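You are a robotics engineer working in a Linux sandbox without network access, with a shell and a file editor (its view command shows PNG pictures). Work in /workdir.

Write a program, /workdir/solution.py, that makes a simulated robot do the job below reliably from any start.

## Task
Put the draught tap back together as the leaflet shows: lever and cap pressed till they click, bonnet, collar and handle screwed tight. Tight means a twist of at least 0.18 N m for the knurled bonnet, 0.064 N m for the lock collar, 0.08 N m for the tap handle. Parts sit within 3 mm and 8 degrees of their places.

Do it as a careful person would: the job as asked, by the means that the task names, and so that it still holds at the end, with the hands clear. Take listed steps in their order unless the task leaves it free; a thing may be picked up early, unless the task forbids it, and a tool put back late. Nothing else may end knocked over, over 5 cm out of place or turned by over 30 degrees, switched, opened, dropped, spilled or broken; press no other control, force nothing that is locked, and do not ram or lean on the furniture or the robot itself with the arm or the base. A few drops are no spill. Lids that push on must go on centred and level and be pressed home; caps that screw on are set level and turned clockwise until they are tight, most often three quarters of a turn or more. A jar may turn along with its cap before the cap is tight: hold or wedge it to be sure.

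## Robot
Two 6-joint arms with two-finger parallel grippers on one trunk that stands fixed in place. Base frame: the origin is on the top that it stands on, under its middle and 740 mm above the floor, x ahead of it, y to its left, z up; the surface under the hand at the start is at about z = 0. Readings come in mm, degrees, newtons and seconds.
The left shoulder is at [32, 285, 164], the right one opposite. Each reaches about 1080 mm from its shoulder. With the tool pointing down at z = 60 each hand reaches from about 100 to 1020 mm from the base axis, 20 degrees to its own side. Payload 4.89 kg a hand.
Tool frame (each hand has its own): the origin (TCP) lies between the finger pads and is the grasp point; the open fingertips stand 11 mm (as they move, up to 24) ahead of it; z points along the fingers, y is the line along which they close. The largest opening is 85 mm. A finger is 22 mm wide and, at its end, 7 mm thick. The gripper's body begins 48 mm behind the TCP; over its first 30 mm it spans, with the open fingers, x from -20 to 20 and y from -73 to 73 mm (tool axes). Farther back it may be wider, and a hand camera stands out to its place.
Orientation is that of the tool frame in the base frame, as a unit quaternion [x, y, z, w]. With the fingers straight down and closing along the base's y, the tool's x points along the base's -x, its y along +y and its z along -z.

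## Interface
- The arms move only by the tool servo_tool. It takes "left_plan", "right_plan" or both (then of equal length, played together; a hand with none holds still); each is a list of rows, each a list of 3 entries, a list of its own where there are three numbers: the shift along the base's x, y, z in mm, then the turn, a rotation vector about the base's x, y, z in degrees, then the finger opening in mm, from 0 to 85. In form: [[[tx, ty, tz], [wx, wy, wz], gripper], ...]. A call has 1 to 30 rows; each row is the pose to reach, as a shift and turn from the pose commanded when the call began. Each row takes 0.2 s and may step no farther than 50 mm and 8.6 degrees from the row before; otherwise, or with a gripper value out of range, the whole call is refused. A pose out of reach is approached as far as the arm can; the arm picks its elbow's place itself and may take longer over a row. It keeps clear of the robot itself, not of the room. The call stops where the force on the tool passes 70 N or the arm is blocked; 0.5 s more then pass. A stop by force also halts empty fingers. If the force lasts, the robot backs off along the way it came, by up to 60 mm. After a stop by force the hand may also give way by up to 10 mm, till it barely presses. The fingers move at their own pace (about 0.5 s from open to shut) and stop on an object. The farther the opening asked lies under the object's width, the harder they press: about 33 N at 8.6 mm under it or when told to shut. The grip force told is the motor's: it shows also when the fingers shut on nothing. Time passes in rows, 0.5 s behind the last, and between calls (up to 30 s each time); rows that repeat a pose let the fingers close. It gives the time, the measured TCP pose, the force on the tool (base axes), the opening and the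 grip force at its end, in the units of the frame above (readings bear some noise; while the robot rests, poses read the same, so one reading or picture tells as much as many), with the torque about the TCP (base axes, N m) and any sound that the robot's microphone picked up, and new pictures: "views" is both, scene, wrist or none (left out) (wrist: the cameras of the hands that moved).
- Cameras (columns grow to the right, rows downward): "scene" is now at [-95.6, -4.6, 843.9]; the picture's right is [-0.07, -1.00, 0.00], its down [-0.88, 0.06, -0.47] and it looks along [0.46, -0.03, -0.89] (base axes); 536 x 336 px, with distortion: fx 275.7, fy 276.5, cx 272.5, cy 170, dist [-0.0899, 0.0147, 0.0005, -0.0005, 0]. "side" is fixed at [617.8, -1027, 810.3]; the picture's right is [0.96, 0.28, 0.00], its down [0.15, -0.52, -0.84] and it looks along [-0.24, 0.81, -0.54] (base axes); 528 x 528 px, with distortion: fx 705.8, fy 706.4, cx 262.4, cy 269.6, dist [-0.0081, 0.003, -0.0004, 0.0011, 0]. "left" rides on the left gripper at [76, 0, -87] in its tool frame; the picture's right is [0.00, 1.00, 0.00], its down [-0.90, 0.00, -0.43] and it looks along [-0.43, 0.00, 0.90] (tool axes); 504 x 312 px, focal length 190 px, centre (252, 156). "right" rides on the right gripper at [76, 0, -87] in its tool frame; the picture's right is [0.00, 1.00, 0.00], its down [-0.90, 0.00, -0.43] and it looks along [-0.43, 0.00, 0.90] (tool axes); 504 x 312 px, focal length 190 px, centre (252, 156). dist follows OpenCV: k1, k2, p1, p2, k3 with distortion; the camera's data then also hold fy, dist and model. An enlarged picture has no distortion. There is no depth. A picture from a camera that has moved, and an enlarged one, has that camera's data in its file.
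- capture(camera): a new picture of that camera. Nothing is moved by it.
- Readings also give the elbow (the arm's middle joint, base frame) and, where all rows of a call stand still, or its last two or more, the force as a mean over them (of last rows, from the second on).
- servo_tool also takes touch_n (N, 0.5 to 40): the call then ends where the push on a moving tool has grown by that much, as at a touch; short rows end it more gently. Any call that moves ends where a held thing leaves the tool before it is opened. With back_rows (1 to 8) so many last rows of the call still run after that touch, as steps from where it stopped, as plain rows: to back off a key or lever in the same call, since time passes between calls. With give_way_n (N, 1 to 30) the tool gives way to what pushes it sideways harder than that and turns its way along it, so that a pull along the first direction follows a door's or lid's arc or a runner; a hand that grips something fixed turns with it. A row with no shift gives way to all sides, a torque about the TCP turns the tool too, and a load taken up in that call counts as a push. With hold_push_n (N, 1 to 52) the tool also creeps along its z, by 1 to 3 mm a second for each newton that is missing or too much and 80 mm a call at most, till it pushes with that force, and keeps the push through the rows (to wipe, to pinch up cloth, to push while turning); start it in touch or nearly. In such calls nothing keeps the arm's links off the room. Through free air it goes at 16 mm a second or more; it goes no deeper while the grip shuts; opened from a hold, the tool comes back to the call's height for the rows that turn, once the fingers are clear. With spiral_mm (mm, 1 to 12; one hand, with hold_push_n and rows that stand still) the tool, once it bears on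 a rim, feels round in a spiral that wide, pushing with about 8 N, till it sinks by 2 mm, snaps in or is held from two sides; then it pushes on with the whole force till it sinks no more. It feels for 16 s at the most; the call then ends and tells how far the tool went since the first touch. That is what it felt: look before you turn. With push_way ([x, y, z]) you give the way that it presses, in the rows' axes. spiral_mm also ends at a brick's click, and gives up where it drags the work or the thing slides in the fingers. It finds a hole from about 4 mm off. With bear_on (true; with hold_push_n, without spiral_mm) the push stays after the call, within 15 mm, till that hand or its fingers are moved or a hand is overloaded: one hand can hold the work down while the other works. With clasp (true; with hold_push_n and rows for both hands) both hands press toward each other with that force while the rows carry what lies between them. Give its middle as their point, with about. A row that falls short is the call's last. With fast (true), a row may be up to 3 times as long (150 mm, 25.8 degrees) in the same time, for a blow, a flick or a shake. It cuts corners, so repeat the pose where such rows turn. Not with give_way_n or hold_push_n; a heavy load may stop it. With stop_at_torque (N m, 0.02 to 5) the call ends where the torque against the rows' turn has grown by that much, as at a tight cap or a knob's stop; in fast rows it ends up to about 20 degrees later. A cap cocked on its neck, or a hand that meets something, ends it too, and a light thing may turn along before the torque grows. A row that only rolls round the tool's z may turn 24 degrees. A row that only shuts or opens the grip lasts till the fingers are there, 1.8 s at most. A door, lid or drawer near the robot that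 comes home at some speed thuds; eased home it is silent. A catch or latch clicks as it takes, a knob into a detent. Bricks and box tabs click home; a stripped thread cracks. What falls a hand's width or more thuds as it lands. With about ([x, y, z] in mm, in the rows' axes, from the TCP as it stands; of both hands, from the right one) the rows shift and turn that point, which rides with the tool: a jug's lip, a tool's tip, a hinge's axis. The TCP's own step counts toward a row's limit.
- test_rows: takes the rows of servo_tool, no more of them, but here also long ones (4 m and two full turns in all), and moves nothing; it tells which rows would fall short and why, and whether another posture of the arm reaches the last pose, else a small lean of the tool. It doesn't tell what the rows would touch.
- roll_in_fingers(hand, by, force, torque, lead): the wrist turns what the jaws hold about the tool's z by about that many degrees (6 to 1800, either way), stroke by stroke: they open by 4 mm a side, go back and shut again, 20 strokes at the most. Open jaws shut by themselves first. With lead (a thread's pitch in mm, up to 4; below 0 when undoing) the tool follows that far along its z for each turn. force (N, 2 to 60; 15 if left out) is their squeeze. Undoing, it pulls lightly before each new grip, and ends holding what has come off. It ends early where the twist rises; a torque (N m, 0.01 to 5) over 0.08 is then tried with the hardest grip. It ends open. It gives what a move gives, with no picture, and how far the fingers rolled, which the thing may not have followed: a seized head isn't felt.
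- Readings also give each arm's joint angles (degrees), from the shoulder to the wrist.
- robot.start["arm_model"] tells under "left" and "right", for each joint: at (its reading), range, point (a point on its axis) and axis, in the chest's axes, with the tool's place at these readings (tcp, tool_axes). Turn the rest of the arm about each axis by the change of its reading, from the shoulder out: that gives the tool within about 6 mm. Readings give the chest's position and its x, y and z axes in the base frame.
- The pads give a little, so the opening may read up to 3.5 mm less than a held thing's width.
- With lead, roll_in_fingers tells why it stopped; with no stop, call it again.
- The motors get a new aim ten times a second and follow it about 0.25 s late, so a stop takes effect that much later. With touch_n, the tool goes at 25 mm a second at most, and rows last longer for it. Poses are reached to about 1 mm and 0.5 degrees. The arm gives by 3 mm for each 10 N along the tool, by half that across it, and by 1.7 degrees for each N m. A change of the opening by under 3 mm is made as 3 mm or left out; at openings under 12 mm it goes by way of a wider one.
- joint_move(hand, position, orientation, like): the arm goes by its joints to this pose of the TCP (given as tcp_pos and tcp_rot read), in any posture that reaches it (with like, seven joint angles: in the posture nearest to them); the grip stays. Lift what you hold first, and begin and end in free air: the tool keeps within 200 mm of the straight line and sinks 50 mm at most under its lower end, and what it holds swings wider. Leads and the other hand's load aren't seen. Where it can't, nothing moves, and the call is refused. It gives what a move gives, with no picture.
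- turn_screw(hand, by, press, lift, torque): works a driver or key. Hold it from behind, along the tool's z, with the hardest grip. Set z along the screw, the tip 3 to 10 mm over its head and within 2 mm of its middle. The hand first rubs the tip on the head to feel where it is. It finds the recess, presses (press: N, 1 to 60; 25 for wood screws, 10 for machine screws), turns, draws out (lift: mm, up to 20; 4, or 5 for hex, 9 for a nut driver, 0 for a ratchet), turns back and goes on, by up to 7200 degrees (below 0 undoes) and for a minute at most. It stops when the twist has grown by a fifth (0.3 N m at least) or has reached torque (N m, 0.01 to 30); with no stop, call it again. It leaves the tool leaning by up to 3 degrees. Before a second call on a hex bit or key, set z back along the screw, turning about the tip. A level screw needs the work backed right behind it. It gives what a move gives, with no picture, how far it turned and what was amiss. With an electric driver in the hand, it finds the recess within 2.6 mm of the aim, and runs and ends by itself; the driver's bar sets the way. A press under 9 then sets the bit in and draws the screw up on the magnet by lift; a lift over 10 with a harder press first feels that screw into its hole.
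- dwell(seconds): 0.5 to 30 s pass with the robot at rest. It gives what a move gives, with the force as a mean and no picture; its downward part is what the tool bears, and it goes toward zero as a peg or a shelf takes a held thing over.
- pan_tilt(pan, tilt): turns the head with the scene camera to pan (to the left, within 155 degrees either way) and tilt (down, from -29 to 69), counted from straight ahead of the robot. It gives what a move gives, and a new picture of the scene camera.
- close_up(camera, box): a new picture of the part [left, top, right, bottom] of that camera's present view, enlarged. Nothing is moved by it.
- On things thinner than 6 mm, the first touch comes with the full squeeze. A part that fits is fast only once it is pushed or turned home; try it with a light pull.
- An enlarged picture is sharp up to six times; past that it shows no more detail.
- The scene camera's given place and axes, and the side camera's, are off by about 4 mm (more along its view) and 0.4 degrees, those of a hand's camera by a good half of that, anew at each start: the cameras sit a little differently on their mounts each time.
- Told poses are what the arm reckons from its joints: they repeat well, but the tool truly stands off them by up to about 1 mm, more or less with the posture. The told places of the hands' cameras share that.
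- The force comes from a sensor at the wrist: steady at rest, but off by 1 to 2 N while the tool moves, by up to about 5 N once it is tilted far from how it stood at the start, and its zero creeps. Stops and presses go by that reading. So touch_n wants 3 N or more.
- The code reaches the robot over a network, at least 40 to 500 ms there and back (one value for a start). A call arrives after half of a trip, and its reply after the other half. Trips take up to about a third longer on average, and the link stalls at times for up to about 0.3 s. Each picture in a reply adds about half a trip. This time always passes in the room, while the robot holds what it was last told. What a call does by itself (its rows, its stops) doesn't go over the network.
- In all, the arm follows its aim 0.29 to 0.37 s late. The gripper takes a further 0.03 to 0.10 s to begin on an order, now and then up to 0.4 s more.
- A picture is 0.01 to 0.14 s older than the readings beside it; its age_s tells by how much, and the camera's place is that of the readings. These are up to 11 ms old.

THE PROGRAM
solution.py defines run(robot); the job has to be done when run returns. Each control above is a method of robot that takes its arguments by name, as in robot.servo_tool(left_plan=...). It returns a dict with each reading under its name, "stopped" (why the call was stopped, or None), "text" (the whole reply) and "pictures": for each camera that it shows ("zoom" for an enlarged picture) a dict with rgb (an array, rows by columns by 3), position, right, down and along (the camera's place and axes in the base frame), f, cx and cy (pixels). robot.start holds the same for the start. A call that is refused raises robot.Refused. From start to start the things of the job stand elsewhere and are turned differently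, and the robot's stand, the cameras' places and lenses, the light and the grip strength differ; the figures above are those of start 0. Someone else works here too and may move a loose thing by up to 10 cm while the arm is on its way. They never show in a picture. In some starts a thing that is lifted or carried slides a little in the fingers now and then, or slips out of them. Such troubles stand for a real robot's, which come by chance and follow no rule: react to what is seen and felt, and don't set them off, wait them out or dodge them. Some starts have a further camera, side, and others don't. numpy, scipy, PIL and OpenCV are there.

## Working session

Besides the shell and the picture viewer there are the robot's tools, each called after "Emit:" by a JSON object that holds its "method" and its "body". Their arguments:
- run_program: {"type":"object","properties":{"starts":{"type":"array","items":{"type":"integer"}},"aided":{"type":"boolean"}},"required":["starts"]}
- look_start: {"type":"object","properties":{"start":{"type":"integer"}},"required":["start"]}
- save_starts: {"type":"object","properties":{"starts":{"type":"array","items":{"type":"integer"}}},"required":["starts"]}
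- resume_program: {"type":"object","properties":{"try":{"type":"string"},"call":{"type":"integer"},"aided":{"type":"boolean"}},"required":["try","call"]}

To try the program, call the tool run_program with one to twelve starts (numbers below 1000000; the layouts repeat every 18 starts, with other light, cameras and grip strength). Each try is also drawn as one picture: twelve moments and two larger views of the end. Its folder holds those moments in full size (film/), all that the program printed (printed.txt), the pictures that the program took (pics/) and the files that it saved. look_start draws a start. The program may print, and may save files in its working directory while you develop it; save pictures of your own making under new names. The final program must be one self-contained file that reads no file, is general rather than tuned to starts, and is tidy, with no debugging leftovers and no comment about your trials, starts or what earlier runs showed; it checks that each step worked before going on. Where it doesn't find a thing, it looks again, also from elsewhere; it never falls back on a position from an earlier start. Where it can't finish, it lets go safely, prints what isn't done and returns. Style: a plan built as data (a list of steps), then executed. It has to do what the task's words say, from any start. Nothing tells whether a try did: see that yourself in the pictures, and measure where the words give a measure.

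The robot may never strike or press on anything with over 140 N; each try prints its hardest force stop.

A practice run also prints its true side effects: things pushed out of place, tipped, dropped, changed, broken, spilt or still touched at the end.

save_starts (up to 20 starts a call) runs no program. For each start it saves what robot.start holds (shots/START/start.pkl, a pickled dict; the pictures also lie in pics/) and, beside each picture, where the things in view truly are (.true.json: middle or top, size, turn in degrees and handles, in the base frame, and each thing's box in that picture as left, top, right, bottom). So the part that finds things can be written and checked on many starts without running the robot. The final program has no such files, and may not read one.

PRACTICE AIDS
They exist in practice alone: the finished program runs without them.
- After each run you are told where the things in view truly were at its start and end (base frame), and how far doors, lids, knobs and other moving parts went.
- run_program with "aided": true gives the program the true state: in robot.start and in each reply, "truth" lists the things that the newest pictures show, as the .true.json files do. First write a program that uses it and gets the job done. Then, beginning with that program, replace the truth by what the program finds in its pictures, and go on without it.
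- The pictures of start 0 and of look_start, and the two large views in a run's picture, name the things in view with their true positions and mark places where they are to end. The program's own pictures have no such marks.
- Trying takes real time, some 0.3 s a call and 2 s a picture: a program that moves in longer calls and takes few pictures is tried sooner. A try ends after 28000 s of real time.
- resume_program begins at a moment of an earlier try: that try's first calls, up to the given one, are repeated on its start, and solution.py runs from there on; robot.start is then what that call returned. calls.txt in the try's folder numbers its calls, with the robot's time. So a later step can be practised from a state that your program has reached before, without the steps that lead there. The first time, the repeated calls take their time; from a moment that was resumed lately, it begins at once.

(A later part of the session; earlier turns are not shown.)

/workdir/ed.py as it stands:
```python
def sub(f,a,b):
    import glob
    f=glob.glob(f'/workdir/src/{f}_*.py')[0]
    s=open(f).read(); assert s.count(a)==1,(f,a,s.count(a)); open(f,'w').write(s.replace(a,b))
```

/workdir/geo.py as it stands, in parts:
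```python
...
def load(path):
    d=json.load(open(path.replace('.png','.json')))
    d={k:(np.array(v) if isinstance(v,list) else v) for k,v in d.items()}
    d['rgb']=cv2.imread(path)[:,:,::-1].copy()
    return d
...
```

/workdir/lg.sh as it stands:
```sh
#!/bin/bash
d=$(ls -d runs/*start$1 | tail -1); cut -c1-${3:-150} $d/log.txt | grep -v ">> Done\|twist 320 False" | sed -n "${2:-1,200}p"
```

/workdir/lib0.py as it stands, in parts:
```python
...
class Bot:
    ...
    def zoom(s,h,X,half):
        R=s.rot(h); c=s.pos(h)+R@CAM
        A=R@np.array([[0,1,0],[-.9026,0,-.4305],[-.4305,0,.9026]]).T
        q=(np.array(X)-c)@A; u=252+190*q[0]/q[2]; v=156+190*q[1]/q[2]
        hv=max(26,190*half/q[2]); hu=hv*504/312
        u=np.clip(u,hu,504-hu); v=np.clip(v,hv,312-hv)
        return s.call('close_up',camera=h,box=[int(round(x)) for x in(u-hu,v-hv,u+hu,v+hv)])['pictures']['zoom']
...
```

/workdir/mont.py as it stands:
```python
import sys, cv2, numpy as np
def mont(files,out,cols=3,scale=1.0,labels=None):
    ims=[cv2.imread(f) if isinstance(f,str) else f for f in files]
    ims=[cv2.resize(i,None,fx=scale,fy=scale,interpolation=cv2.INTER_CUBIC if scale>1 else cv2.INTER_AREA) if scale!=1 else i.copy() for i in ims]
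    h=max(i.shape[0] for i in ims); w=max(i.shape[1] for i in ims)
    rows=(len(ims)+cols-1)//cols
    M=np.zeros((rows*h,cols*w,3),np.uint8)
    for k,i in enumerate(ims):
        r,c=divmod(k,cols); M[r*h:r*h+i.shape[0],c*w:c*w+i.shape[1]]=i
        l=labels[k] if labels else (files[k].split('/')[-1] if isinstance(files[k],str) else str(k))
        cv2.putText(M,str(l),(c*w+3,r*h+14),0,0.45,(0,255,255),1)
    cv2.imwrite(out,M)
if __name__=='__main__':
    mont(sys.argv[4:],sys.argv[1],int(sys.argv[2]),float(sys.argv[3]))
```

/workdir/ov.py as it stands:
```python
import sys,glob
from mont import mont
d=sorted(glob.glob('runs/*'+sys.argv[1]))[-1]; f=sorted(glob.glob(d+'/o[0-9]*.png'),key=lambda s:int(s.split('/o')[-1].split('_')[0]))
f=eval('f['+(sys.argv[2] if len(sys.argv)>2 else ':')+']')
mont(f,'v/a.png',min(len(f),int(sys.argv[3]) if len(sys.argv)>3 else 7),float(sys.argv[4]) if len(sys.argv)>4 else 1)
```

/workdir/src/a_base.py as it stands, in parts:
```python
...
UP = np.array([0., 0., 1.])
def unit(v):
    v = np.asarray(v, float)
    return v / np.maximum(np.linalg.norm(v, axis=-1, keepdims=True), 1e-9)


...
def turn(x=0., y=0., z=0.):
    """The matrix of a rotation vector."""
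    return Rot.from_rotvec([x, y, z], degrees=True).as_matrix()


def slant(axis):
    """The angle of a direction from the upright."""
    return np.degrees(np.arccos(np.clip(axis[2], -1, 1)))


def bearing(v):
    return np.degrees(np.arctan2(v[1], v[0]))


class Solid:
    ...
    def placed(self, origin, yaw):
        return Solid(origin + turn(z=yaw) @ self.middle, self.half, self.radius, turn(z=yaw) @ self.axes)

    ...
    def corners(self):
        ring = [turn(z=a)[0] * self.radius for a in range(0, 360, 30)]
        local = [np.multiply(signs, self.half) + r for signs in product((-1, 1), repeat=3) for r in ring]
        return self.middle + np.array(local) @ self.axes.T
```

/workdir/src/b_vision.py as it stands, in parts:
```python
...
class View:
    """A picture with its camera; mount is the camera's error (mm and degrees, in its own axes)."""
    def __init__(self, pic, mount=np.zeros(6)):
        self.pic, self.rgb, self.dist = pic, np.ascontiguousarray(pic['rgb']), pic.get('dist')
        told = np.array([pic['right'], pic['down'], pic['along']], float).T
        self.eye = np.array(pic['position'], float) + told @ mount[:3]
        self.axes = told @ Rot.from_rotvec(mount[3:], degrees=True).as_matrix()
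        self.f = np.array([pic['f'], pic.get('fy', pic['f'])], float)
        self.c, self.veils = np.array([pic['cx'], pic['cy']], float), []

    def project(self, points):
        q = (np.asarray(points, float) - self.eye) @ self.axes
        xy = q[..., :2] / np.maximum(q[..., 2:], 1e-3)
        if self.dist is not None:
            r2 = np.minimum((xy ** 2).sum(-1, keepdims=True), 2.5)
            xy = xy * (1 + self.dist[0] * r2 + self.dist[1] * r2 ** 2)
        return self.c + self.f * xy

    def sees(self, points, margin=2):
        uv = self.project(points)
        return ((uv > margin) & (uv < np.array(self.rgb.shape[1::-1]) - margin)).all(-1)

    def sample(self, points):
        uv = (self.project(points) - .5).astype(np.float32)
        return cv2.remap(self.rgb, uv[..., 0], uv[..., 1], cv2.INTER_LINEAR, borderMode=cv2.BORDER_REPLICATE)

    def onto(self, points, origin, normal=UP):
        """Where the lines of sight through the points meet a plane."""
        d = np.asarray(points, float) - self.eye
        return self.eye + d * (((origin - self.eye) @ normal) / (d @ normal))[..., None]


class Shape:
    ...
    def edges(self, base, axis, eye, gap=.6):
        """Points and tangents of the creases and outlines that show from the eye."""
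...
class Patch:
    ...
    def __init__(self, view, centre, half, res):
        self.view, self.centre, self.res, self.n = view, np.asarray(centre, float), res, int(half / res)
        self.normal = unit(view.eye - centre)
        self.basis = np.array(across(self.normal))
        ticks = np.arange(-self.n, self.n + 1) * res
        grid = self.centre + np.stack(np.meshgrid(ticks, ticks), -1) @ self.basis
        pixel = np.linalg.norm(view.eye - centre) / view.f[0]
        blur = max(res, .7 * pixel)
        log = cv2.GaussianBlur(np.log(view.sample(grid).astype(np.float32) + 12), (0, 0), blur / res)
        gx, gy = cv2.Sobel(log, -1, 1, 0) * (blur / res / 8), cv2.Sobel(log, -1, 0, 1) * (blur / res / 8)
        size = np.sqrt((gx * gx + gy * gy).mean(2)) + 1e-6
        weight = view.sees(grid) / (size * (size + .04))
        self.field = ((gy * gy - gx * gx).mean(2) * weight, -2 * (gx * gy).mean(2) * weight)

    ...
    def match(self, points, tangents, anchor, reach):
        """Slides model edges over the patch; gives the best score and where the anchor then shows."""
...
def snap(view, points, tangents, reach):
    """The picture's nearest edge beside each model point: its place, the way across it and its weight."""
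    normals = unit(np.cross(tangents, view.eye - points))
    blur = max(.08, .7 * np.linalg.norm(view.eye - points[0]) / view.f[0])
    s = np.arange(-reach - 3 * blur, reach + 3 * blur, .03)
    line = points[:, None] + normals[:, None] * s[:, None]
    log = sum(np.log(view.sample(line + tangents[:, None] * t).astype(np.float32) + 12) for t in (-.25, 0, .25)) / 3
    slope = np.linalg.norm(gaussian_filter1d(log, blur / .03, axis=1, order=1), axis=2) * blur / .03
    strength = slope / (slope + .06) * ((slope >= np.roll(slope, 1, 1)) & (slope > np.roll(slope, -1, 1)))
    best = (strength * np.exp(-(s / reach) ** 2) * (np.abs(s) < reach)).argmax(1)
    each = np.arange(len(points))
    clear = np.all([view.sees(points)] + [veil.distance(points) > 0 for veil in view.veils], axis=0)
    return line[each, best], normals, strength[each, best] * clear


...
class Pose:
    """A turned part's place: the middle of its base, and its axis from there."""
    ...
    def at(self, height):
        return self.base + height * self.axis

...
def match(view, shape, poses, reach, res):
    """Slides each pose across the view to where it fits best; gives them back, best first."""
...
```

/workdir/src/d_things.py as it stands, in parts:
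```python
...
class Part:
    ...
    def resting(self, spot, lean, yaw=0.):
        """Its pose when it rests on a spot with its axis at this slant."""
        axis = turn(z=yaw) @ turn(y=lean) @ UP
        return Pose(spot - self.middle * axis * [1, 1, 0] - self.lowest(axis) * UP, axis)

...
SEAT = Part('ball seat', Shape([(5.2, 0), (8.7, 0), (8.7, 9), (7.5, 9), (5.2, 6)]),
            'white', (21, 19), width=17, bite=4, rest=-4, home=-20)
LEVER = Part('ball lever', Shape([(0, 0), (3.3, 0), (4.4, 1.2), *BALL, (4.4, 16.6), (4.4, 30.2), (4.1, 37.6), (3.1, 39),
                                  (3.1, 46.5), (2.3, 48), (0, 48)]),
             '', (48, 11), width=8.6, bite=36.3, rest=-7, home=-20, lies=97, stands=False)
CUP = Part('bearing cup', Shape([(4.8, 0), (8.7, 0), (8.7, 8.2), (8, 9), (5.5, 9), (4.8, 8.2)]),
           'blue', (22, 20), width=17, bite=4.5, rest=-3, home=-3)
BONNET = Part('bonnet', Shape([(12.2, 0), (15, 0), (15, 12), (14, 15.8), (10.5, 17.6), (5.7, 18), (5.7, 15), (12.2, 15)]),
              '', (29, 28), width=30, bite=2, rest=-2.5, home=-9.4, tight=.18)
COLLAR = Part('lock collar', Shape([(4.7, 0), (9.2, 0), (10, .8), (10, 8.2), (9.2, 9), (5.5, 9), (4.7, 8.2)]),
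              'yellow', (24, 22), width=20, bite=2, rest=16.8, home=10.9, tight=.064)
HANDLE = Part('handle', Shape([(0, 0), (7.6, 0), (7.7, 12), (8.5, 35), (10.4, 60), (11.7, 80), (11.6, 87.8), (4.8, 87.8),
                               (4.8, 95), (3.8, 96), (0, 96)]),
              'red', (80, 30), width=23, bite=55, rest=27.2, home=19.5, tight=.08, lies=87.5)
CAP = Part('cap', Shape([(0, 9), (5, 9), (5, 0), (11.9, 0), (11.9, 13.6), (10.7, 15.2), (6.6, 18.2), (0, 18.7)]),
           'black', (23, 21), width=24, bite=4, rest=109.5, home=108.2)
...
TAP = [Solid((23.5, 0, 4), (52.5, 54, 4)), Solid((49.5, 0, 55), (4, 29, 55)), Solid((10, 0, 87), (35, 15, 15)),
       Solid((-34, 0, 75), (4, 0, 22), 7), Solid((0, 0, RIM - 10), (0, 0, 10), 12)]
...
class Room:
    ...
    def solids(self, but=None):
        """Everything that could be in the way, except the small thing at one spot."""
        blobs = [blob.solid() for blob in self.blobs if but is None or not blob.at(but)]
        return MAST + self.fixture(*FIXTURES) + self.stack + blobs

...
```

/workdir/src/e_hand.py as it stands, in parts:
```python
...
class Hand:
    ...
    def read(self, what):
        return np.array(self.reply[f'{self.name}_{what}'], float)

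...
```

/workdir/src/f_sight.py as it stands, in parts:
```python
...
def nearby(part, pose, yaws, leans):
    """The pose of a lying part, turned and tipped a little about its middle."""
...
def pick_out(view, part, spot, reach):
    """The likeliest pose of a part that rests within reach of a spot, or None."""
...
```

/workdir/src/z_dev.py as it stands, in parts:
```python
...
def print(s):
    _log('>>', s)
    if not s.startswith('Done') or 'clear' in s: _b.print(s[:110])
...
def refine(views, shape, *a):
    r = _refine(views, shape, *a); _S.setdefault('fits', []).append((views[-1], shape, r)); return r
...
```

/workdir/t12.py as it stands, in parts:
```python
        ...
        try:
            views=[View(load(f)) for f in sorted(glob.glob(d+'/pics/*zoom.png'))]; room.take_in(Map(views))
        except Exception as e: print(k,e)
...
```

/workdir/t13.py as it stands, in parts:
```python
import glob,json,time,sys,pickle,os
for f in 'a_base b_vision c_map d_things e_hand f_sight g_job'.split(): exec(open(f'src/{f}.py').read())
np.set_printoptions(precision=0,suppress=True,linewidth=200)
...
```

```bash
cd /workdir && cat t9.py; cat geo.py | head -30; grep -n "close_up" runs/032_start37/calls.txt | sed -n 18,26p; ls runs/032_start37/pics | grep zoom.png | tr '\n' ' '; python ov.py 032_start37 "4:9" 5 1.2
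```

```text
import pickle,sys
for f in 'a_base b_vision c_map d_things'.split(): exec(open(f'src/{f}.py').read())
from mont import mont
np.set_printoptions(precision=2,suppress=True,linewidth=200)
mount,data=pickle.load(open('runs/024_start26/shapes.pkl','rb'))
M={
 'ball seat':(lambda a,b,c,d,e:[(a,0),(b,0),(b,c),(d,c),(a,e)],[5.2,8.6,9,7.5,5.2],()),
 'bearing cup':(lambda a,b,c,d,e,f,g:[(a,0),(b,0),(b,c),(d,e),(f,e),(a,g)],[4.8,8.6,8.2,7.8,9,5.7,8.1],()),
 'lock collar':(lambda a,b,c,d,e,f,g,h:[(a,0),(d,0),(b,h),(b,c),(d,e),(f,e),(a,g)],[4.7,10,8.2,9.2,9,5.5,8.2,.8],()),
 'bonnet':(lambda a,b,c,d,e,f,g,h,i:[(12.2,0),(14.3,0),(a,.7),(a,b),(c,d),(e,f),(g,h),(g,i),(12.2,i)],[15,12,14,15,8.5,17.7,5.7,18,15],()),
 'cap':(lambda a,b,c,d,e,f:[(0,0),(a,0),(a,b),(c,d),(e,f),(0,f+.5)],[11.8,14,10,16,6.5,18.5],()),
 'handle':(lambda a,b,c,d,e,f,g,h,i,j,k,l:[(0,0),(a,0),(a,b),(c,b+.3),(d,35),(e,60),(f,80),(g,h),(i,j),(k,j),(k,l-1),(k-1,l),(0,l)],[7.5,12,8,9,11,12,12,86,11,88,4.7,96],()),
}
ims=[]
for part in (SEAT,CUP,COLLAR,BONNET,CAP,HANDLE):
    base,axis,pics=data[part.name]; views=[View(p,mount) for p in pics]
    mk,p0,faint=M[part.name]; p0=np.array(p0,float); floor=10 if part is HANDLE else 0
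    sh=Shape(mk(*p0),faint)
    base=base*[1,1,0]+floor*UP
    poses=[match(v,sh,[Pose(base,UP)],4,.15)[0] for v in views]
    mid=meeting([v.eye for v in views],[p.at(part.middle) for p in poses]); print(part.name,'tri base',mid-part.middle*UP)
    base=mid-part.middle*UP; offs=np.array([v.onto(p.at(part.middle),mid,unit(v.eye-mid))-mid for v,p in zip(views,poses)])
    x=np.r_[p0,base,offs.ravel()]; n=len(p0)
    for reach in (1.2,1,.8,.6,.5,.4,.3,.3):
        sh=Shape(mk(*x[:n]),faint); rec=[]
        for k,v in enumerate(views):
            b=x[n:n+3]+x[n+3+3*k:n+6+3*k]
            P,T=sh.edges(b,UP,v.eye,gap=.4); F,N,W=snap(v,P,T,reach)
            L=P-b; rz=np.c_[np.hypot(L[:,0],L[:,1]),L[:,2]]; th=np.arctan2(L[:,1],L[:,0])
            t=np.clip(((rz[:,None]-sh.p)*sh.step).sum(2)/(sh.step**2).sum(1),0,1)
            d=np.linalg.norm(sh.p+t[...,None]*sh.step-rz[:,None],axis=2); i=d.argmin(1); t=t[np.arange(len(i)),i]
            rec.append((i,t,th,F,N,W))
        def miss(y):
            p=np.array(mk(*y[:n]),float); st=np.roll(p,-1,0)-p; out=[]
            for k,(i,t,th,F,N,W) in enumerate(rec):
                rz=p[i]+t[:,None]*st[i]; P=y[n:n+3]+y[n+3+3*k:n+6+3*k]+np.c_[rz[:,0]*np.cos(th),rz[:,0]*np.sin(th),rz[:,1]]
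                out.append(((P-F)*N).sum(1)*W/.12*(.3 if k==0 else 1))
            return np.r_[np.concatenate(out),(y[:n]-p0)/.5,y[n+3:]/.1]
        x=least_squares(miss,x,loss='soft_l1').x
    sh=Shape(mk(*x[:n]),faint); print('  ',[tuple(np.round(q,2).tolist()) for q in sh.p]); print('   base',x[n:n+3],'offs',np.abs(x[n+3:]).max())
    for k in (1,4,5):
        k=min(k,len(views)-1); v=views[k]; b=x[n:n+3]+x[n+3+3*k:n+6+3*k]; mid=b+UP*part.middle
        nn=unit(v.eye-mid); r=unit(np.cross(UP,nn)); u=np.cross(nn,r); half=max(part.middle,part.shape.radius)*1.25
        t=np.linspace(-half,half,320); G=mid+t[None,:,None]*r-t[:,None,None]*u
        im=(255*(v.sample(G)[:,:,::-1]/255.)**.6).astype(np.uint8).copy()
        P,T=sh.edges(b,UP,v.eye,gap=1); Q=v.onto(P,mid,nn)-mid
        for a,c in zip(Q@r,-Q@u): cv2.circle(im,(int((a/half+1)*159.5*8),int((c/half+1)*159.5*8)),8,(0,255,255) if part is HANDLE else (0,0,255),-1,cv2.LINE_AA,3)
        ims.append(im)
    print('   scores',[round(refine([v],sh,Pose(x[n:n+3],UP),(1,1,.1,.1,.1,.1)).score,2) for v in views])
mont([ims[j*3+i] for i in range(3) for j in range(6)],'v/a.png',6,1)
import numpy as np, json, cv2
def load(path):
    d=json.load(open(path.replace('.png','.json')))
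    d={k:(np.array(v) if isinstance(v,list) else v) for k,v in d.items()}
    d['rgb']=cv2.imread(path)[:,:,::-1].copy()
    return d
def axes(p): return np.array([p['right'],p['down'],p['along']]).T
def ray(p,u,v):
    if p.get('dist') is not None:
        K=np.array([[p['f'],0,p['cx']],[0,p.get('fy',p['f']),p['cy']],[0,0,1]])
        x,y=cv2.undistortPoints(np.array([[[u,v]]],float),K,np.array(p['dist'],float))[0,0]
    else: x,y=(u-p['cx'])/p['f'],(v-p['cy'])/p['f']
    d=axes(p)@np.array([x,y,1.]); return d/np.linalg.norm(d)
def onz(p,u,v,z):
    d=ray(p,u,v); return p['position']+d*(z-p['position'][2])/d[2]
def tri(obs):
    A=np.zeros((3,3));b=np.zeros(3)
    for p,u,v in obs:
        d=ray(p,u,v);M=np.eye(3)-np.outer(d,d);A+=M;b+=M@p['position']
    X=np.linalg.solve(A,b)
    return X,[np.linalg.norm(np.cross(X-p['position'],ray(p,u,v))) for p,u,v in obs]
def proj(p,X):
    X=np.atleast_2d(X); c=(X-p['position'])@axes(p); x=c[:,0]/c[:,2]; y=c[:,1]/c[:,2]
    if p.get('dist') is not None:
        k1,k2,p1,p2,k3=p['dist']; r2=x*x+y*y; s=1+k1*r2+k2*r2*r2+k3*r2**3
        x,y=x*s+2*p1*x*y+p2*(r2+2*x*x),y*s+p1*(r2+2*y*y)+2*p2*x*y
    return np.stack([p['cx']+p['f']*x,p['cy']+p.get('fy',p['f'])*y],1)
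def ortho(p,c,half,res=0.1,ex=(1,0,0),ey=(0,1,0),half2=None):
    h2=half2 or half
    a=np.arange(-half,half+1e-6,res); b=np.arange(-h2,h2+1e-6,res); U,V=np.meshgrid(a,b)
65:65 105.2 s close_up
72:72 114.6 s close_up
79:79 124.9 s close_up
86:86 138.7 s close_up
89:89 142.5 s close_up
93:93 148.1 s close_up
96:96 152.4 s close_up
99:99 155.5 s close_up
105:105 168.1 s close_up
007_zoom.png 008_zoom.png 009_zoom.png 010_zoom.png 014_zoom.png 019_zoom.png 023_zoom.png 027_zoom.png 030_zoom.png 034_zoom.png 047_zoom.png 050_zoom.png 054_zoom.png 057_zoom.png 061_zoom.png 065_zoom.png 078_zoom.png 082_zoom.png 090_zoom.png 098_zoom.png 107_zoom.png 110_zoom.png 115_zoom.png 118_zoom.png 121_zoom.png 129_zoom.png 132_zoom.png 135_zoom.png 138_zoom.png 142_zoom.png 145_zoom.png 148_zoom.png 152_zoom.png 155_zoom.png 158_zoom.png 161_zoom.png 165_zoom.png 168_zoom.png 
```

View /workdir/v/a.png

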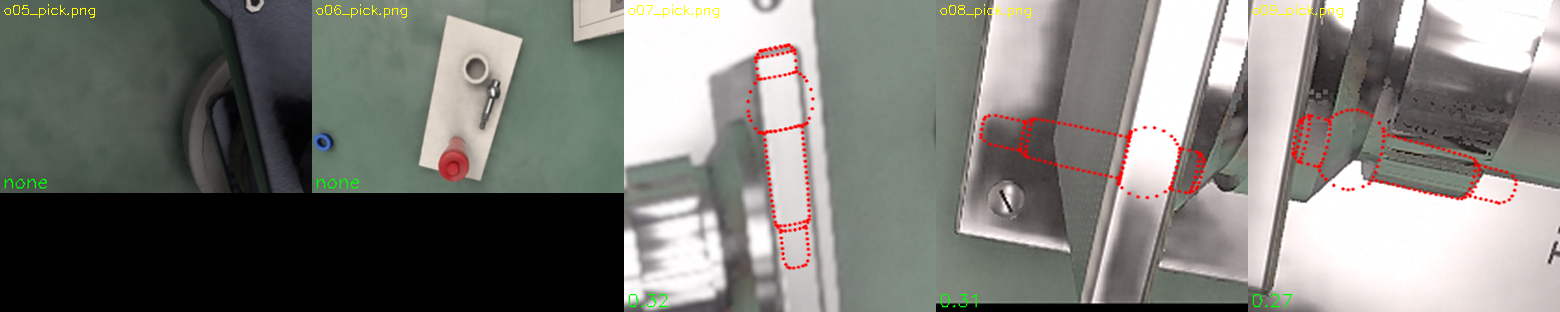

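```bash
cd /workdir && cat > t16.py <<'E'
import glob,re,sys
for f in 'a_base b_vision c_map d_things e_hand f_sight'.split(): exec(open(f'src/{f}.py').read())
from geo import load
np.set_printoptions(precision=2,suppress=True,linewidth=200)
def nums(s): return [float(x) for x in re.findall(r'-?\d+\.?\d*',s)]
def logof(d):
    import os
    return open(d+'/log.txt' if os.path.exists(d+'/log.txt') else d+'/printed.txt').read().splitlines()
def zoomviews(d):
    """call number -> picture file"""
    calls=[int(l.split()[0]) for l in open(d+'/calls.txt') if 'close_up' in l]
    return dict(zip(calls,sorted(glob.glob(d+'/pics/*zoom.png'))))
def view_of(d,call,mounts):
    z=zoomviews(d); c=max(k for k in z if k<=call); pic=load(z[c])
    line=[l for l in open(d+'/calls.txt') if l.split()[0]==str(c)][0]
    return pic
def lever_views(d):
    L=logof(d); mounts={l.split()[3]:np.array(nums(l.split('mount')[1])) for l in L if ' neck ' in l and 'mount' in l}
    out=[]
    for i,l in enumerate(L):
        if 'pin_down mid' in l and 'ball lever' in L[i-1] and i+1<len(L) and 'took' in L[i+1]:
            hand=L[i+1].split()[3]; n=nums(l.split('mid')[1]); axis=turn(z=n[4])@turn(y=n[3])@UP
            pose=Pose(np.array(n[:3])-24*axis,axis)
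            out.append((View(view_of(d,int(nums(l)[0]),mounts),mounts[hand]),pose))
    return out
def rect(v,pose,shape,res=.07,dots=True):
    mid=pose.at(24); nn=unit(v.eye-mid); r=unit(pose.axis-nn*(pose.axis@nn)); u=np.cross(nn,r)
    a=np.arange(-27,27,res); b=np.arange(-10,10,res); G=mid+a[None,:,None]*r+b[:,None,None]*u
    im=(255*(v.sample(G)[:,:,::-1]/255.)**.6).astype(np.uint8).copy()
    if dots:
        P,T=shape.edges(pose.base,pose.axis,v.eye,gap=1); Q=v.onto(P,mid,nn)-mid
        for x,y in zip(Q@r,Q@u): cv2.circle(im,(int((x+27)/res*8),int((y+10)/res*8)),8,(0,0,255),-1,cv2.LINE_AA,3)
    return im
if __name__=='__main__':
    V=[x for d in ('031_start37','032_start45','032_start39','032_start40','031_start36','031_start20') for x in lever_views('runs/'+d)]
    print(len(V))
    ims=[rect(v,p,LEVER.shape) for v,p in V[:8]]
    cv2.imwrite('v/a.png',np.vstack([np.hstack(ims[i:i+2]) for i in range(0,len(ims)-1,2)]))
E
python t16.py
```

```text
11
```

View /workdir/v/a.png

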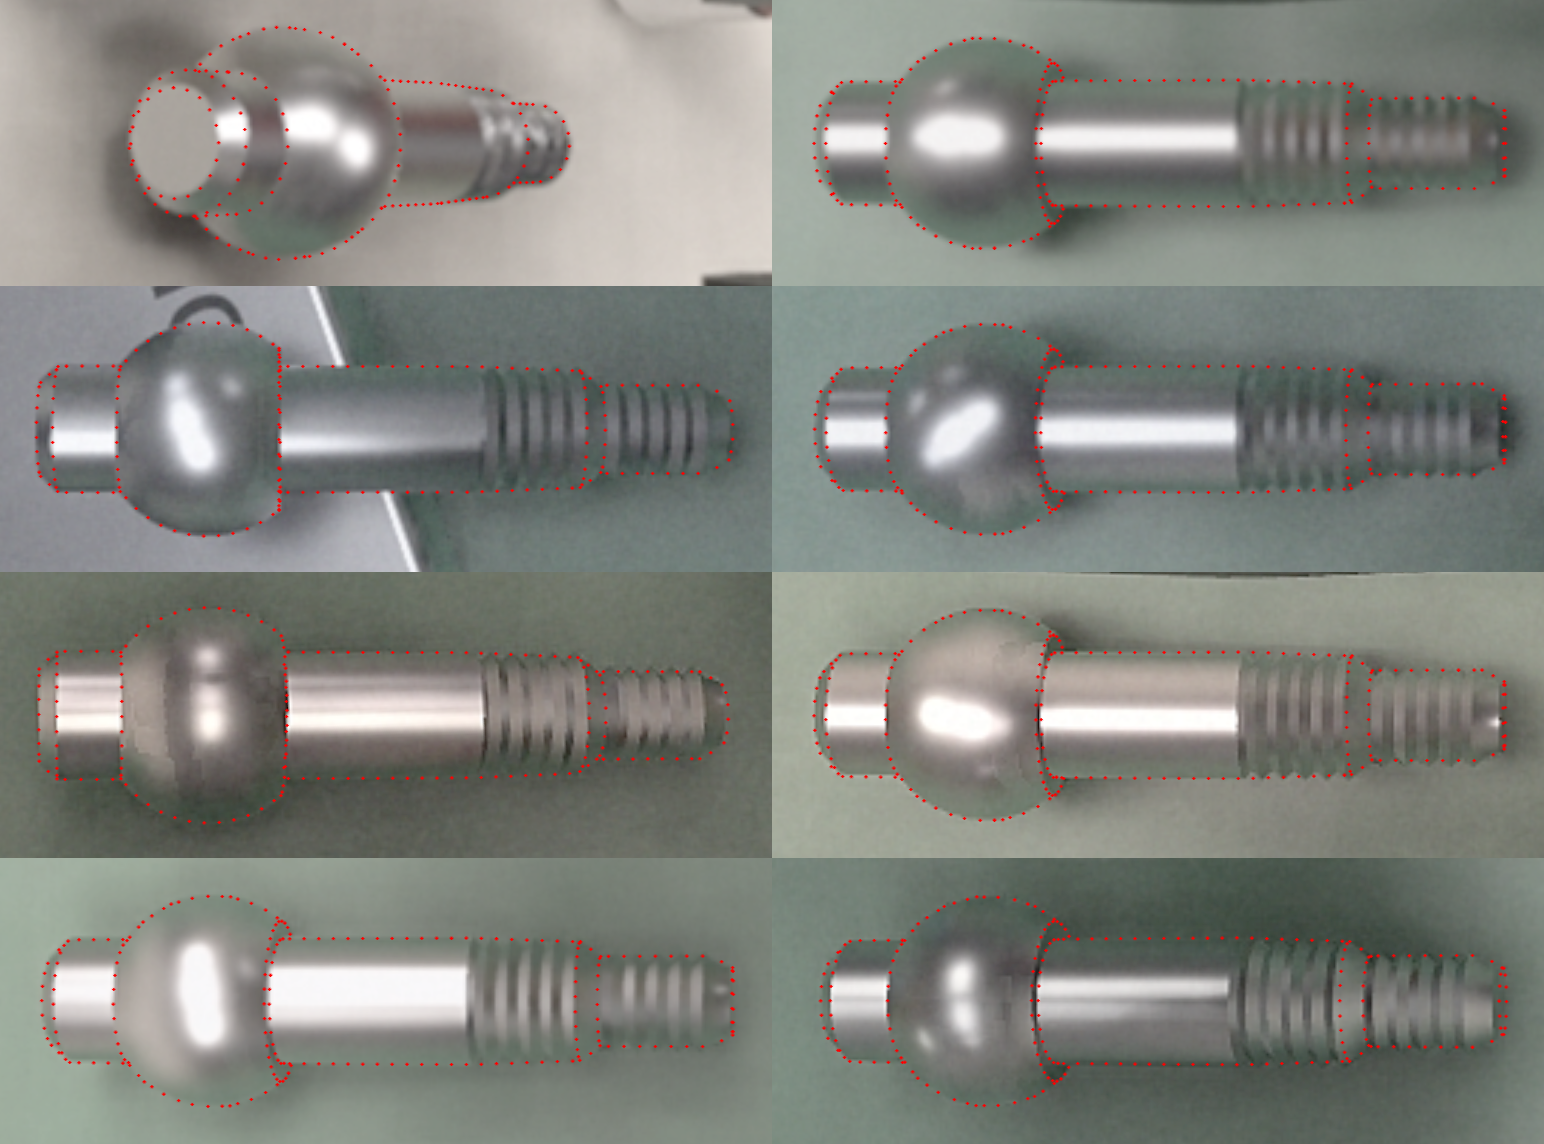

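```bash
cd /workdir && cat runs/032_start37/pics/098_zoom.json | head -c 700; echo; cat > t17.py <<'E'
exec(open('t16.py').read().split("if __name__")[0])
import pickle,json
PARTS={p.name:p for p in (SEAT,LEVER,CUP,BONNET,COLLAR,HANDLE,CAP)}
def cases(d):
    L=logof(d); mounts={l.split()[3]:np.array(nums(l.split('mount')[1])) for l in L if ' neck ' in l and 'mount' in l}
    z=zoomviews(d); out=[]
    for l in L:
        m=re.match(r'\[(\d+) t\d+\] pick_out (.*?) \[(.*?)\] (\d+) (.*)',l)
        if m:
            f=z[max(k for k in z if k<=int(m[1]))]; pic=load(f)
            hand='left' if pic['position'][1]>0 else 'right'
            hand=pic.get('camera',pic.get('of',hand))
            out.append((f,View(pic,mounts.get(hand,np.zeros(6))),PARTS[m[2]],np.array(nums(m[3])),int(m[4]),m[5]))
    return out
if __name__=='__main__':
    ims=[]
    for d in ('031_start37','032_start37'):
        for f,v,part,spot,reach,res in cases('runs/'+d):
            if part is LEVER and abs(spot[1]+132)<5 and len(ims)<4:
                print(f,spot,reach,res,v.eye)
                pose=LEVER.resting(np.array([362.4,-132,10.4]),97,-117)
                pose=match(v,LEVER.shape,[pose],6,.2)[0]
                ims.append(rect(v,pose,LEVER.shape))
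    cv2.imwrite('v/a.png',np.vstack([np.hstack(ims[i:i+2]) for i in range(0,len(ims)-1,2)]))
E
python t17.py
```

```text
{"position": [281.8, 60.1, 288.1], "right": [-0.8648, -0.5022, -0.0014], "down": [-0.4535, 0.7796, 0.4321], "along": [-0.2159, 0.3743, -0.9019], "f": 1138.9, "cx": 246.0, "cy": 606.0, "age_s": 0.042}
runs/031_start37/pics/115_zoom.png [ 341.26 -131.19   10.4 ] 62 mid [ 361.77 -132.66    8.65] slant 96.2 yaw -116 score 0.24 [ 346.15 -105.81  298.14]
runs/031_start37/pics/118_zoom.png [ 361.77 -132.66   10.4 ] 28 mid [ 361.94 -133.11   13.32] slant 96.2 yaw -116 score 0.26 [ 355.41 -119.18  193.24]
runs/031_start37/pics/122_zoom.png [ 361.94 -133.11   10.4 ] 28 mid [ 361.81 -132.93   13.99] slant 96.3 yaw -117 score 0.28 [ 355.61 -119.08  197.44]
runs/031_start37/pics/179_zoom.png [ 341.26 -131.19   10.4 ] 62 None [ 345.1  -106.46  299.53]
```

View /workdir/v/a.png

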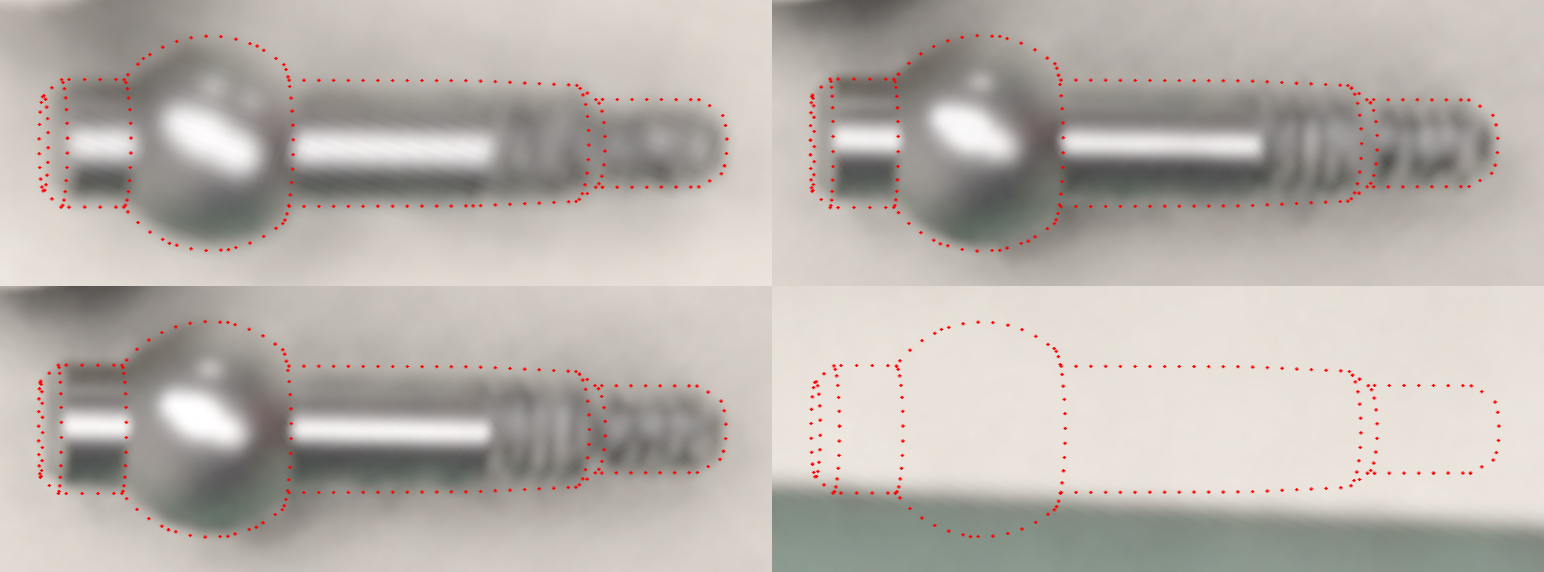

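```bash
cd /workdir && cat > e2.py <<'E'
from ed import sub
sub('b', '''        self.c, self.veils = np.array([pic['cx'], pic['cy']], float), []
''', '''        self.c, self.veils = np.array([pic['cx'], pic['cy']], float), []
        self.clear = np.pad(np.ones(np.subtract(self.rgb.shape[:2], 6), np.uint8), 3)

    def hide(self, solids):
        """Leaves out what the picture shows of these solids."""
        for solid in solids:
            cv2.fillConvexPoly(self.clear, cv2.convexHull(self.project(solid.corners()).clip(-9999, 9999).astype(np.int32)), 0)

    def pixel(self, point):
        """The length that a pixel covers at a point."""
        return np.linalg.norm(self.eye - point) / self.f[0]
''')
sub('b', '''    def sees(self, points, margin=2):
        uv = self.project(points)
        return ((uv > margin) & (uv < np.array(self.rgb.shape[1::-1]) - margin)).all(-1)
''', '''    def sees(self, points):
        uv = self.project(points).clip(0, np.array(self.rgb.shape[1::-1]) - 1).astype(int)
        return self.clear[uv[..., 1], uv[..., 0]] > 0
''')
sub('b', '''        pixel = np.linalg.norm(view.eye - centre) / view.f[0]
        blur = max(res, .7 * pixel)
''', '''        blur = max(res, .7 * view.pixel(centre))
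''')
sub('b', "blur = max(.08, .7 * np.linalg.norm(view.eye - points[0]) / view.f[0])", "blur = max(.08, .7 * view.pixel(points[0]))")
E
python e2.py; cat > t18.py <<'E'
exec(open('t17.py').read().split("if __name__=='__main__':\n    ims=[]")[0])
import os
def cands(view,part,spot,reach):
    on_end = [part.resting(spot, lean) for lean in (0, 180)]
    lying = [part.resting(spot, part.lies, yaw) for yaw in range(0, 360, 9)]
    out=[]
    for poses in (on_end, lying) if part.stands else (lying,):
        for rough in match(view, part.shape, poses, reach, .7)[:3]:
            close = match(view, part.shape, nearby(part, rough, (-4, -2, 0, 2, 4), (0,)), 3, .25)[0]
            out.append((rough,close,refine([view], part.shape, close, (2, 2, 4, 1, 1, 3))))
    return out
for d in sorted(glob.glob('runs/03[12]*')):
    L=logof(d); neck=np.array(nums([l for l in L if 'neck right' in l][0].split('right')[1])[:3])
    n=0
    for f,v,part,spot,reach,res in cases(d):
        if part is not LEVER: continue
        n+=1
        if n>9: break
        v.hide([s.placed(neck*[1,1,0],0) for s in TAP[1:]])
        c=max(cands(v,part,spot,reach),key=lambda c:c[0].score)
        print(d[5:],spot.round(),reach,'px %.2f'%v.pixel(spot),'rough %.2f close %.2f fine %.2f'%tuple(p.score for p in c),c[2].at(24).round(),round(bearing(c[2].axis)),'| was',res[-10:])
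E
python t18.py
```

```text
031_start20 [ 205. -153.   -0.] 28 px 0.41 rough 0.26 close 0.32 fine 0.41 [ 203. -158.    5.] -120 | was score 0.41
031_start20 [140. -80.  -0.] 28 px 0.40 rough 0.22 close 0.32 fine 0.41 [141. -80.   5.] -30 | was score 0.41
031_start36 [ 349. -133.   -0.] 28 px 0.41 rough 0.30 close 0.47 fine 0.57 [ 352. -132.    5.] 6 | was score 0.57
031_start36 [180. -39.  -0.] 28 px 0.41 rough 0.27 close 0.40 fine 0.50 [180. -40.   5.] -60 | was score 0.50
031_start37 [  2. -46.   0.] 28 px 0.40 rough 0.21 close 0.17 fine 0.19 [-15. -22.   8.] -7 | was None
031_start37 [ 341. -131.   10.] 62 px 0.66 rough 0.38 close 0.39 fine 0.24 [ 362. -133.    9.] -116 | was score 0.24
031_start37 [ 362. -133.   10.] 28 px 0.41 rough 0.40 close 0.35 fine 0.26 [ 362. -133.   13.] -116 | was score 0.26
031_start37 [ 362. -133.   10.] 28 px 0.42 rough 0.39 close 0.36 fine 0.28 [ 362. -133.   14.] -117 | was score 0.28
031_start37 [ 420. -320.    0.] 28 px 0.41 rough 0.30 close 0.37 fine 0.39 [ 420. -321.    5.] -90 | was score 0.39
031_start37 [ 420. -321.    0.] 28 px 0.41 rough 0.06 close 0.02 fine 0.04 [ 408. -326.    7.] -130 | was None
031_start37 [  2. -46.   0.] 28 px 0.40 rough 0.20 close 0.19 fine 0.19 [-15. -22.   8.] -7 | was None
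031_start37 [ 341. -131.   10.] 62 px 0.66 rough 0.25 close 0.27 fine 0.16 [ 324. -190.   19.] 151 | was None
031_start37 [299.  71.   8.] 62 px 0.65 rough 0.28 close 0.22 fine 0.09 [271.  25.  14.] -8 | was None
031_start39 [268. 142.  -0.] 28 px 0.41 rough 0.34 close 0.38 fine 0.48 [264. 143.   5.] -179 | was score 0.48
031_start39 [264. 143.  -0.] 28 px 0.40 rough 0.33 close 0.38 fine 0.49 [263. 143.   5.] -179 | was score 0.49
031_start39 [263. 143.  -0.] 28 px 0.40 rough 0.31 close 0.37 fine 0.50 [263. 143.   5.] -179 | was score 0.50
031_start39 [263. 143.  -0.] 28 px 0.40 rough 0.31 close 0.39 fine 0.50 [263. 143.   5.] -179 | was score 0.50
031_start39 [263. 143.  -0.] 28 px 0.40 rough 0.32 close 0.39 fine 0.51 [263. 143.   5.] -179 | was score 0.51
031_start39 [263. 143.  -0.] 28 px 0.40 rough 0.32 close 0.39 fine 0.50 [263. 143.   5.] -179 | was score 0.50
031_start39 [263. 143.  -0.] 28 px 0.40 rough 0.31 close 0.38 fine 0.49 [263. 143.   5.] -179 | was score 0.49
031_start39 [263. 143.  -0.] 28 px 0.40 rough 0.32 close 0.39 fine 0.50 [263. 143.   5.] -179 | was score 0.50
031_start39 [263. 143.  -0.] 28 px 0.40 rough 0.31 close 0.37 fine 0.50 [263. 143.   5.] -179 | was score 0.50
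032_start37 [-36. -56.   0.] 28 px 0.40 rough 0.19 close 0.19 fine 0.14 [-21. -35.   9.] -80 | was None
032_start37 [ 341. -131.   10.] 62 px 0.66 rough 0.38 close 0.39 fine 0.22 [ 362. -133.    7.] -117 | was None
032_start37 [299.  71.   8.] 62 px 0.65 rough 0.26 close 0.21 fine 0.08 [271. 120.  12.] 8 | was score 0.32
032_start37 [339.  80.   8.] 28 px 0.42 rough 0.23 close 0.18 fine 0.14 [335. 102.  15.] -113 | was score 0.31
032_start37 [323. 100.   8.] 28 px 0.42 rough 0.29 close 0.23 fine 0.16 [325. 117.  14.] 175 | was score 0.27
032_start37 [296.  85.   8.] 28 px 0.41 rough 0.30 close 0.26 fine 0.23 [288. 116.  13.] 178 | was score 0.23
032_start37 [322.  67.   8.] 28 px 0.42 rough 0.24 close 0.19 fine 0.13 [339.  43.  14.] 94 | was score 0.24
032_start37 [323.  95.   8.] 28 px 0.42 rough 0.30 close 0.28 fine 0.14 [310. 117.  13.] 175 | was score 0.27
032_start37 [317.  68.   8.] 28 px 0.42 rough 0.20 close 0.18 fine 0.15 [343.  43.  14.] 86 | was score 0.22
032_start39 [268. 142.  -0.] 28 px 0.40 rough 0.31 close 0.37 fine 0.49 [263. 142.   5.] -179 | was score 0.49
032_start39 [381. 280.  -0.] 28 px 0.40 rough 0.33 close 0.40 fine 0.49 [372. 282.   5.] 80 | was score 0.49
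032_start40 [419. 154.  -0.] 28 px 0.41 rough 0.31 close 0.32 fine 0.41 [418. 155.   6.] -171 | was score 0.41
032_start45 [ 449. -214.   10.] 62 px 0.66 rough 0.29 close 0.23 fine 0.11 [ 445. -269.   15.] 129 | was None
032_start45 [348. -30.   8.] 62 px 0.66 rough 0.27 close 0.25 fine 0.10 [391.  -0.  11.] -96 | was score 0.31
032_start45 [379. -12.   8.] 28 px 0.41 rough 0.25 close 0.19 fine 0.12 [393.  -2.  13.] -83 | was score 0.23
032_start45 [374.  15.   8.] 28 px 0.41 rough 0.28 close 0.22 fine 0.14 [376.  16.  11.] 173 | was None
032_start45 [374.  15.   8.] 28 px 0.41 rough 0.28 close 0.22 fine 0.15 [376.  15.  14.] 174 | was None
032_start45 [282. -66.  -0.] 28 px 0.41 rough 0.32 close 0.25 fine 0.28 [293. -61.   7.] -159 | was score 0.29
032_start45 [ 300. -160.   -0.] 28 px 0.41 rough 0.31 close 0.38 fine 0.47 [ 295. -162.    4.] -53 | was score 0.47
```

```bash
cd /workdir && cat > e3.py <<'E'
from ed import sub
sub('f', '''            close = match(view, part.shape, nearby(part, rough, (-4, -2, 0, 2, 4), (0,)), 3, .25)[0]
            fits.append(refine([view], part.shape, close, (2, 2, 4, 1, 1, 3)))
''', '''            close = match(view, part.shape, nearby(part, rough, (-4, -2, 0, 2, 4), (0, 16, -16)), 3, .25)[0]
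            fit = refine([view], part.shape, close, (2, 2, 4, 1, 1, 3))
            fits.append(Pose(fit.base, fit.axis, (fit.score + close.score) / 2))
''')
sub('d', "(4.4, 16.6), (4.4, 30.2), (4.1, 37.6), (3.1, 39),\n                                  (3.1, 46.5), (2.3, 48), (0, 48)]),", "(4.4, 16.6), (4.3, 30.2), (4.1, 30.4), (4.1, 37.6),\n                                  (3.1, 39), (3.1, 46), (2.1, 48), (0, 48)], faint=[13]),")
E
python e3.py; cat > t19.py <<'E'
exec(open('t17.py').read().split("if __name__=='__main__':\n    ims=[]")[0])
import os,time
print(LEVER.shape.p.T,LEVER.shape.sharp)
FAIR=.05
R={}
for d in sorted(glob.glob('runs/03[12]*')):
    L=logof(d); neck=np.array(nums([l for l in L if 'neck right' in l][0].split('right')[1])[:3])
    n=0
    for f,v,part,spot,reach,res in cases(d):
        n+=part is LEVER
        if n>7 and part is LEVER: continue
        v.hide([s.placed(neck*[1,1,0],0) for s in TAP[1:]])
        t=time.time(); p=pick_out(v,part,spot,reach)
        R.setdefault(part.name,[]).append(f"{d[5:8]}_{d[-2:]} {spot[:2].round()} {p and round(p.score,2)} s{p and round(slant(p.axis))} was {res[-4:]} {time.time()-t:.1f}s")
for k,v in R.items(): print(k); print('\n'.join('  '+' | '.join(v[i:i+3]) for i in range(0,len(v),3)))
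E
python t19.py
```

```text
[[ 0.    3.3   4.4   4.41  5.9   6.94  7.45  7.4   6.79  5.66  4.4   4.3   4.1   4.1   3.1   3.1   2.1   0.  ]
 [ 0.    0.    1.2   5.53  6.97  8.75 10.75 12.82 14.79 16.52 16.6  30.2  30.4  37.6  39.   46.   48.   48.  ]] [ True  True  True  True False False False False False  True  True  True  True False  True False  True  True]
ball seat
  031_20 [ 141. -114.] 0.66 s1 was 0.56 0.1s | 031_36 [161.  24.] 0.79 s1 was 0.76 0.1s | 031_37 [196. 119.] 0.78 s1 was 0.77 0.1s
  031_39 [179. 211.] 0.79 s1 was 0.78 0.1s | 031_39 [380. 280.] 0.8 s1 was 0.78 0.1s | 032_37 [196. 119.] 0.78 s1 was 0.76 0.1s
  032_39 [179. 211.] 0.8 s1 was 0.78 0.1s | 032_39 [380. 280.] 0.8 s1 was 0.78 0.1s | 032_40 [410. -19.] 0.65 s0 was 0.55 0.1s
  032_40 [ 220. -120.] 0.64 s0 was 0.52 0.1s | 032_45 [ 312. -150.] 0.74 s1 was 0.68 0.1s
ball lever
  031_20 [ 205. -153.] 0.35 s97 was 0.41 1.0s | 031_20 [140. -80.] 0.36 s97 was 0.41 0.9s | 031_36 [ 349. -133.] 0.53 s97 was 0.57 0.9s
  031_36 [180. -39.] 0.42 s97 was 0.50 0.9s | 031_37 [  2. -46.] 0.17 s97 was None 0.9s | 031_37 [ 341. -131.] 0.2 s97 was 0.24 1.0s
  031_37 [ 362. -133.] 0.28 s96 was 0.26 0.9s | 031_37 [ 362. -133.] 0.29 s97 was 0.28 0.9s | 031_37 [ 420. -320.] 0.35 s97 was 0.39 0.9s
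  031_37 [ 420. -321.] None sNone was None 0.9s | 031_37 [  2. -46.] 0.18 s97 was None 0.9s | 031_39 [268. 142.] 0.4 s97 was 0.48 0.9s
  031_39 [264. 143.] 0.42 s97 was 0.49 0.9s | 031_39 [263. 143.] 0.42 s97 was 0.50 0.9s | 031_39 [263. 143.] 0.43 s97 was 0.50 0.9s
  031_39 [263. 143.] 0.43 s97 was 0.51 0.9s | 031_39 [263. 143.] 0.42 s97 was 0.50 0.9s | 031_39 [263. 143.] 0.42 s97 was 0.49 1.0s
  032_37 [-36. -56.] 0.17 s97 was None 0.9s | 032_37 [ 341. -131.] 0.21 s97 was None 1.0s | 032_37 [299.  71.] 0.14 s97 was 0.32 1.1s
  032_37 [339.  80.] 0.18 s113 was 0.31 0.9s | 032_37 [323. 100.] 0.2 s97 was 0.27 0.9s | 032_37 [296.  85.] 0.23 s96 was 0.23 0.9s
  032_37 [322.  67.] 0.16 s97 was 0.24 0.9s | 032_39 [268. 142.] 0.38 s97 was 0.49 0.9s | 032_39 [381. 280.] 0.45 s97 was 0.49 0.9s
  032_40 [419. 154.] 0.34 s97 was 0.41 0.9s | 032_45 [ 449. -214.] 0.17 s113 was None 1.0s | 032_45 [348. -30.] 0.17 s97 was 0.31 1.0s
  032_45 [379. -12.] 0.15 s96 was 0.23 0.9s | 032_45 [374.  15.] 0.2 s96 was None 0.9s | 032_45 [374.  15.] 0.2 s97 was None 0.8s
  032_45 [282. -66.] 0.37 s113 was 0.29 0.8s | 032_45 [ 300. -160.] 0.42 s97 was 0.47 0.8s
bearing cup
  031_20 [ 261. -137.] 0.59 s1 was 0.51 0.1s | 031_36 [ 275. -256.] 0.75 s1 was 0.77 0.1s | 032_39 [186. -27.] 0.66 s1 was 0.63 0.1s
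  032_40 [447. -59.] 0.68 s0 was 0.71 0.1s | 032_45 [ 183. -105.] 0.69 s1 was 0.69 0.1s
bonnet
  031_20 [211.  44.] 0.53 s2 was 0.40 0.2s | 031_36 [404.  41.] 0.57 s1 was 0.60 0.1s | 031_36 [180. -40.] 0.55 s1 was 0.51 0.1s
  032_39 [-31. 162.] 0.56 s1 was 0.53 0.1s | 032_40 [134. 136.] 0.49 s0 was 0.41 0.1s | 032_40 [130. 135.] None sNone was None 0.7s
  032_40 [130. 135.] None sNone was None 0.8s | 032_40 [222. 151.] 0.53 s3 was 0.47 0.1s | 032_45 [435. 142.] 0.45 s2 was 0.37 0.1s
lock collar
  031_20 [464.  67.] 0.67 s2 was 0.58 0.1s | 031_36 [472.  85.] 0.8 s0 was 0.76 0.1s | 032_39 [324. 216.] 0.75 s1 was 0.70 0.1s
  032_40 [316. 184.] 0.76 s1 was 0.73 0.1s | 032_45 [ 449. -214.] None sNone was None 0.7s | 032_45 [348. -30.] None sNone was None 0.7s
  032_45 [424.  73.] 0.76 s1 was 0.70 0.1s
handle
  031_20 [ 402. -291.] 0.56 s1 was 0.43 0.3s | 031_36 [ 532. -266.] 0.7 s0 was 0.59 0.3s | 032_39 [ 227. -182.] 0.63 s0 was 0.50 0.3s
  032_40 [ 416. -197.] 0.56 s1 was 0.43 0.3s | 032_45 [ 462. -243.] 0.66 s0 was 0.56 0.2s
cap
  031_20 [476. -38.] 0.67 s1 was 0.65 0.1s | 031_36 [ 158. -164.] 0.79 s0 was 0.76 0.1s | 032_39 [  47. -115.] 0.77 s1 was 0.72 0.1s
  032_40 [223.  62.] 0.7 s1 was 0.70 0.1s | 032_45 [183.  70.] 0.76 s1 was 0.72 0.1s
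```

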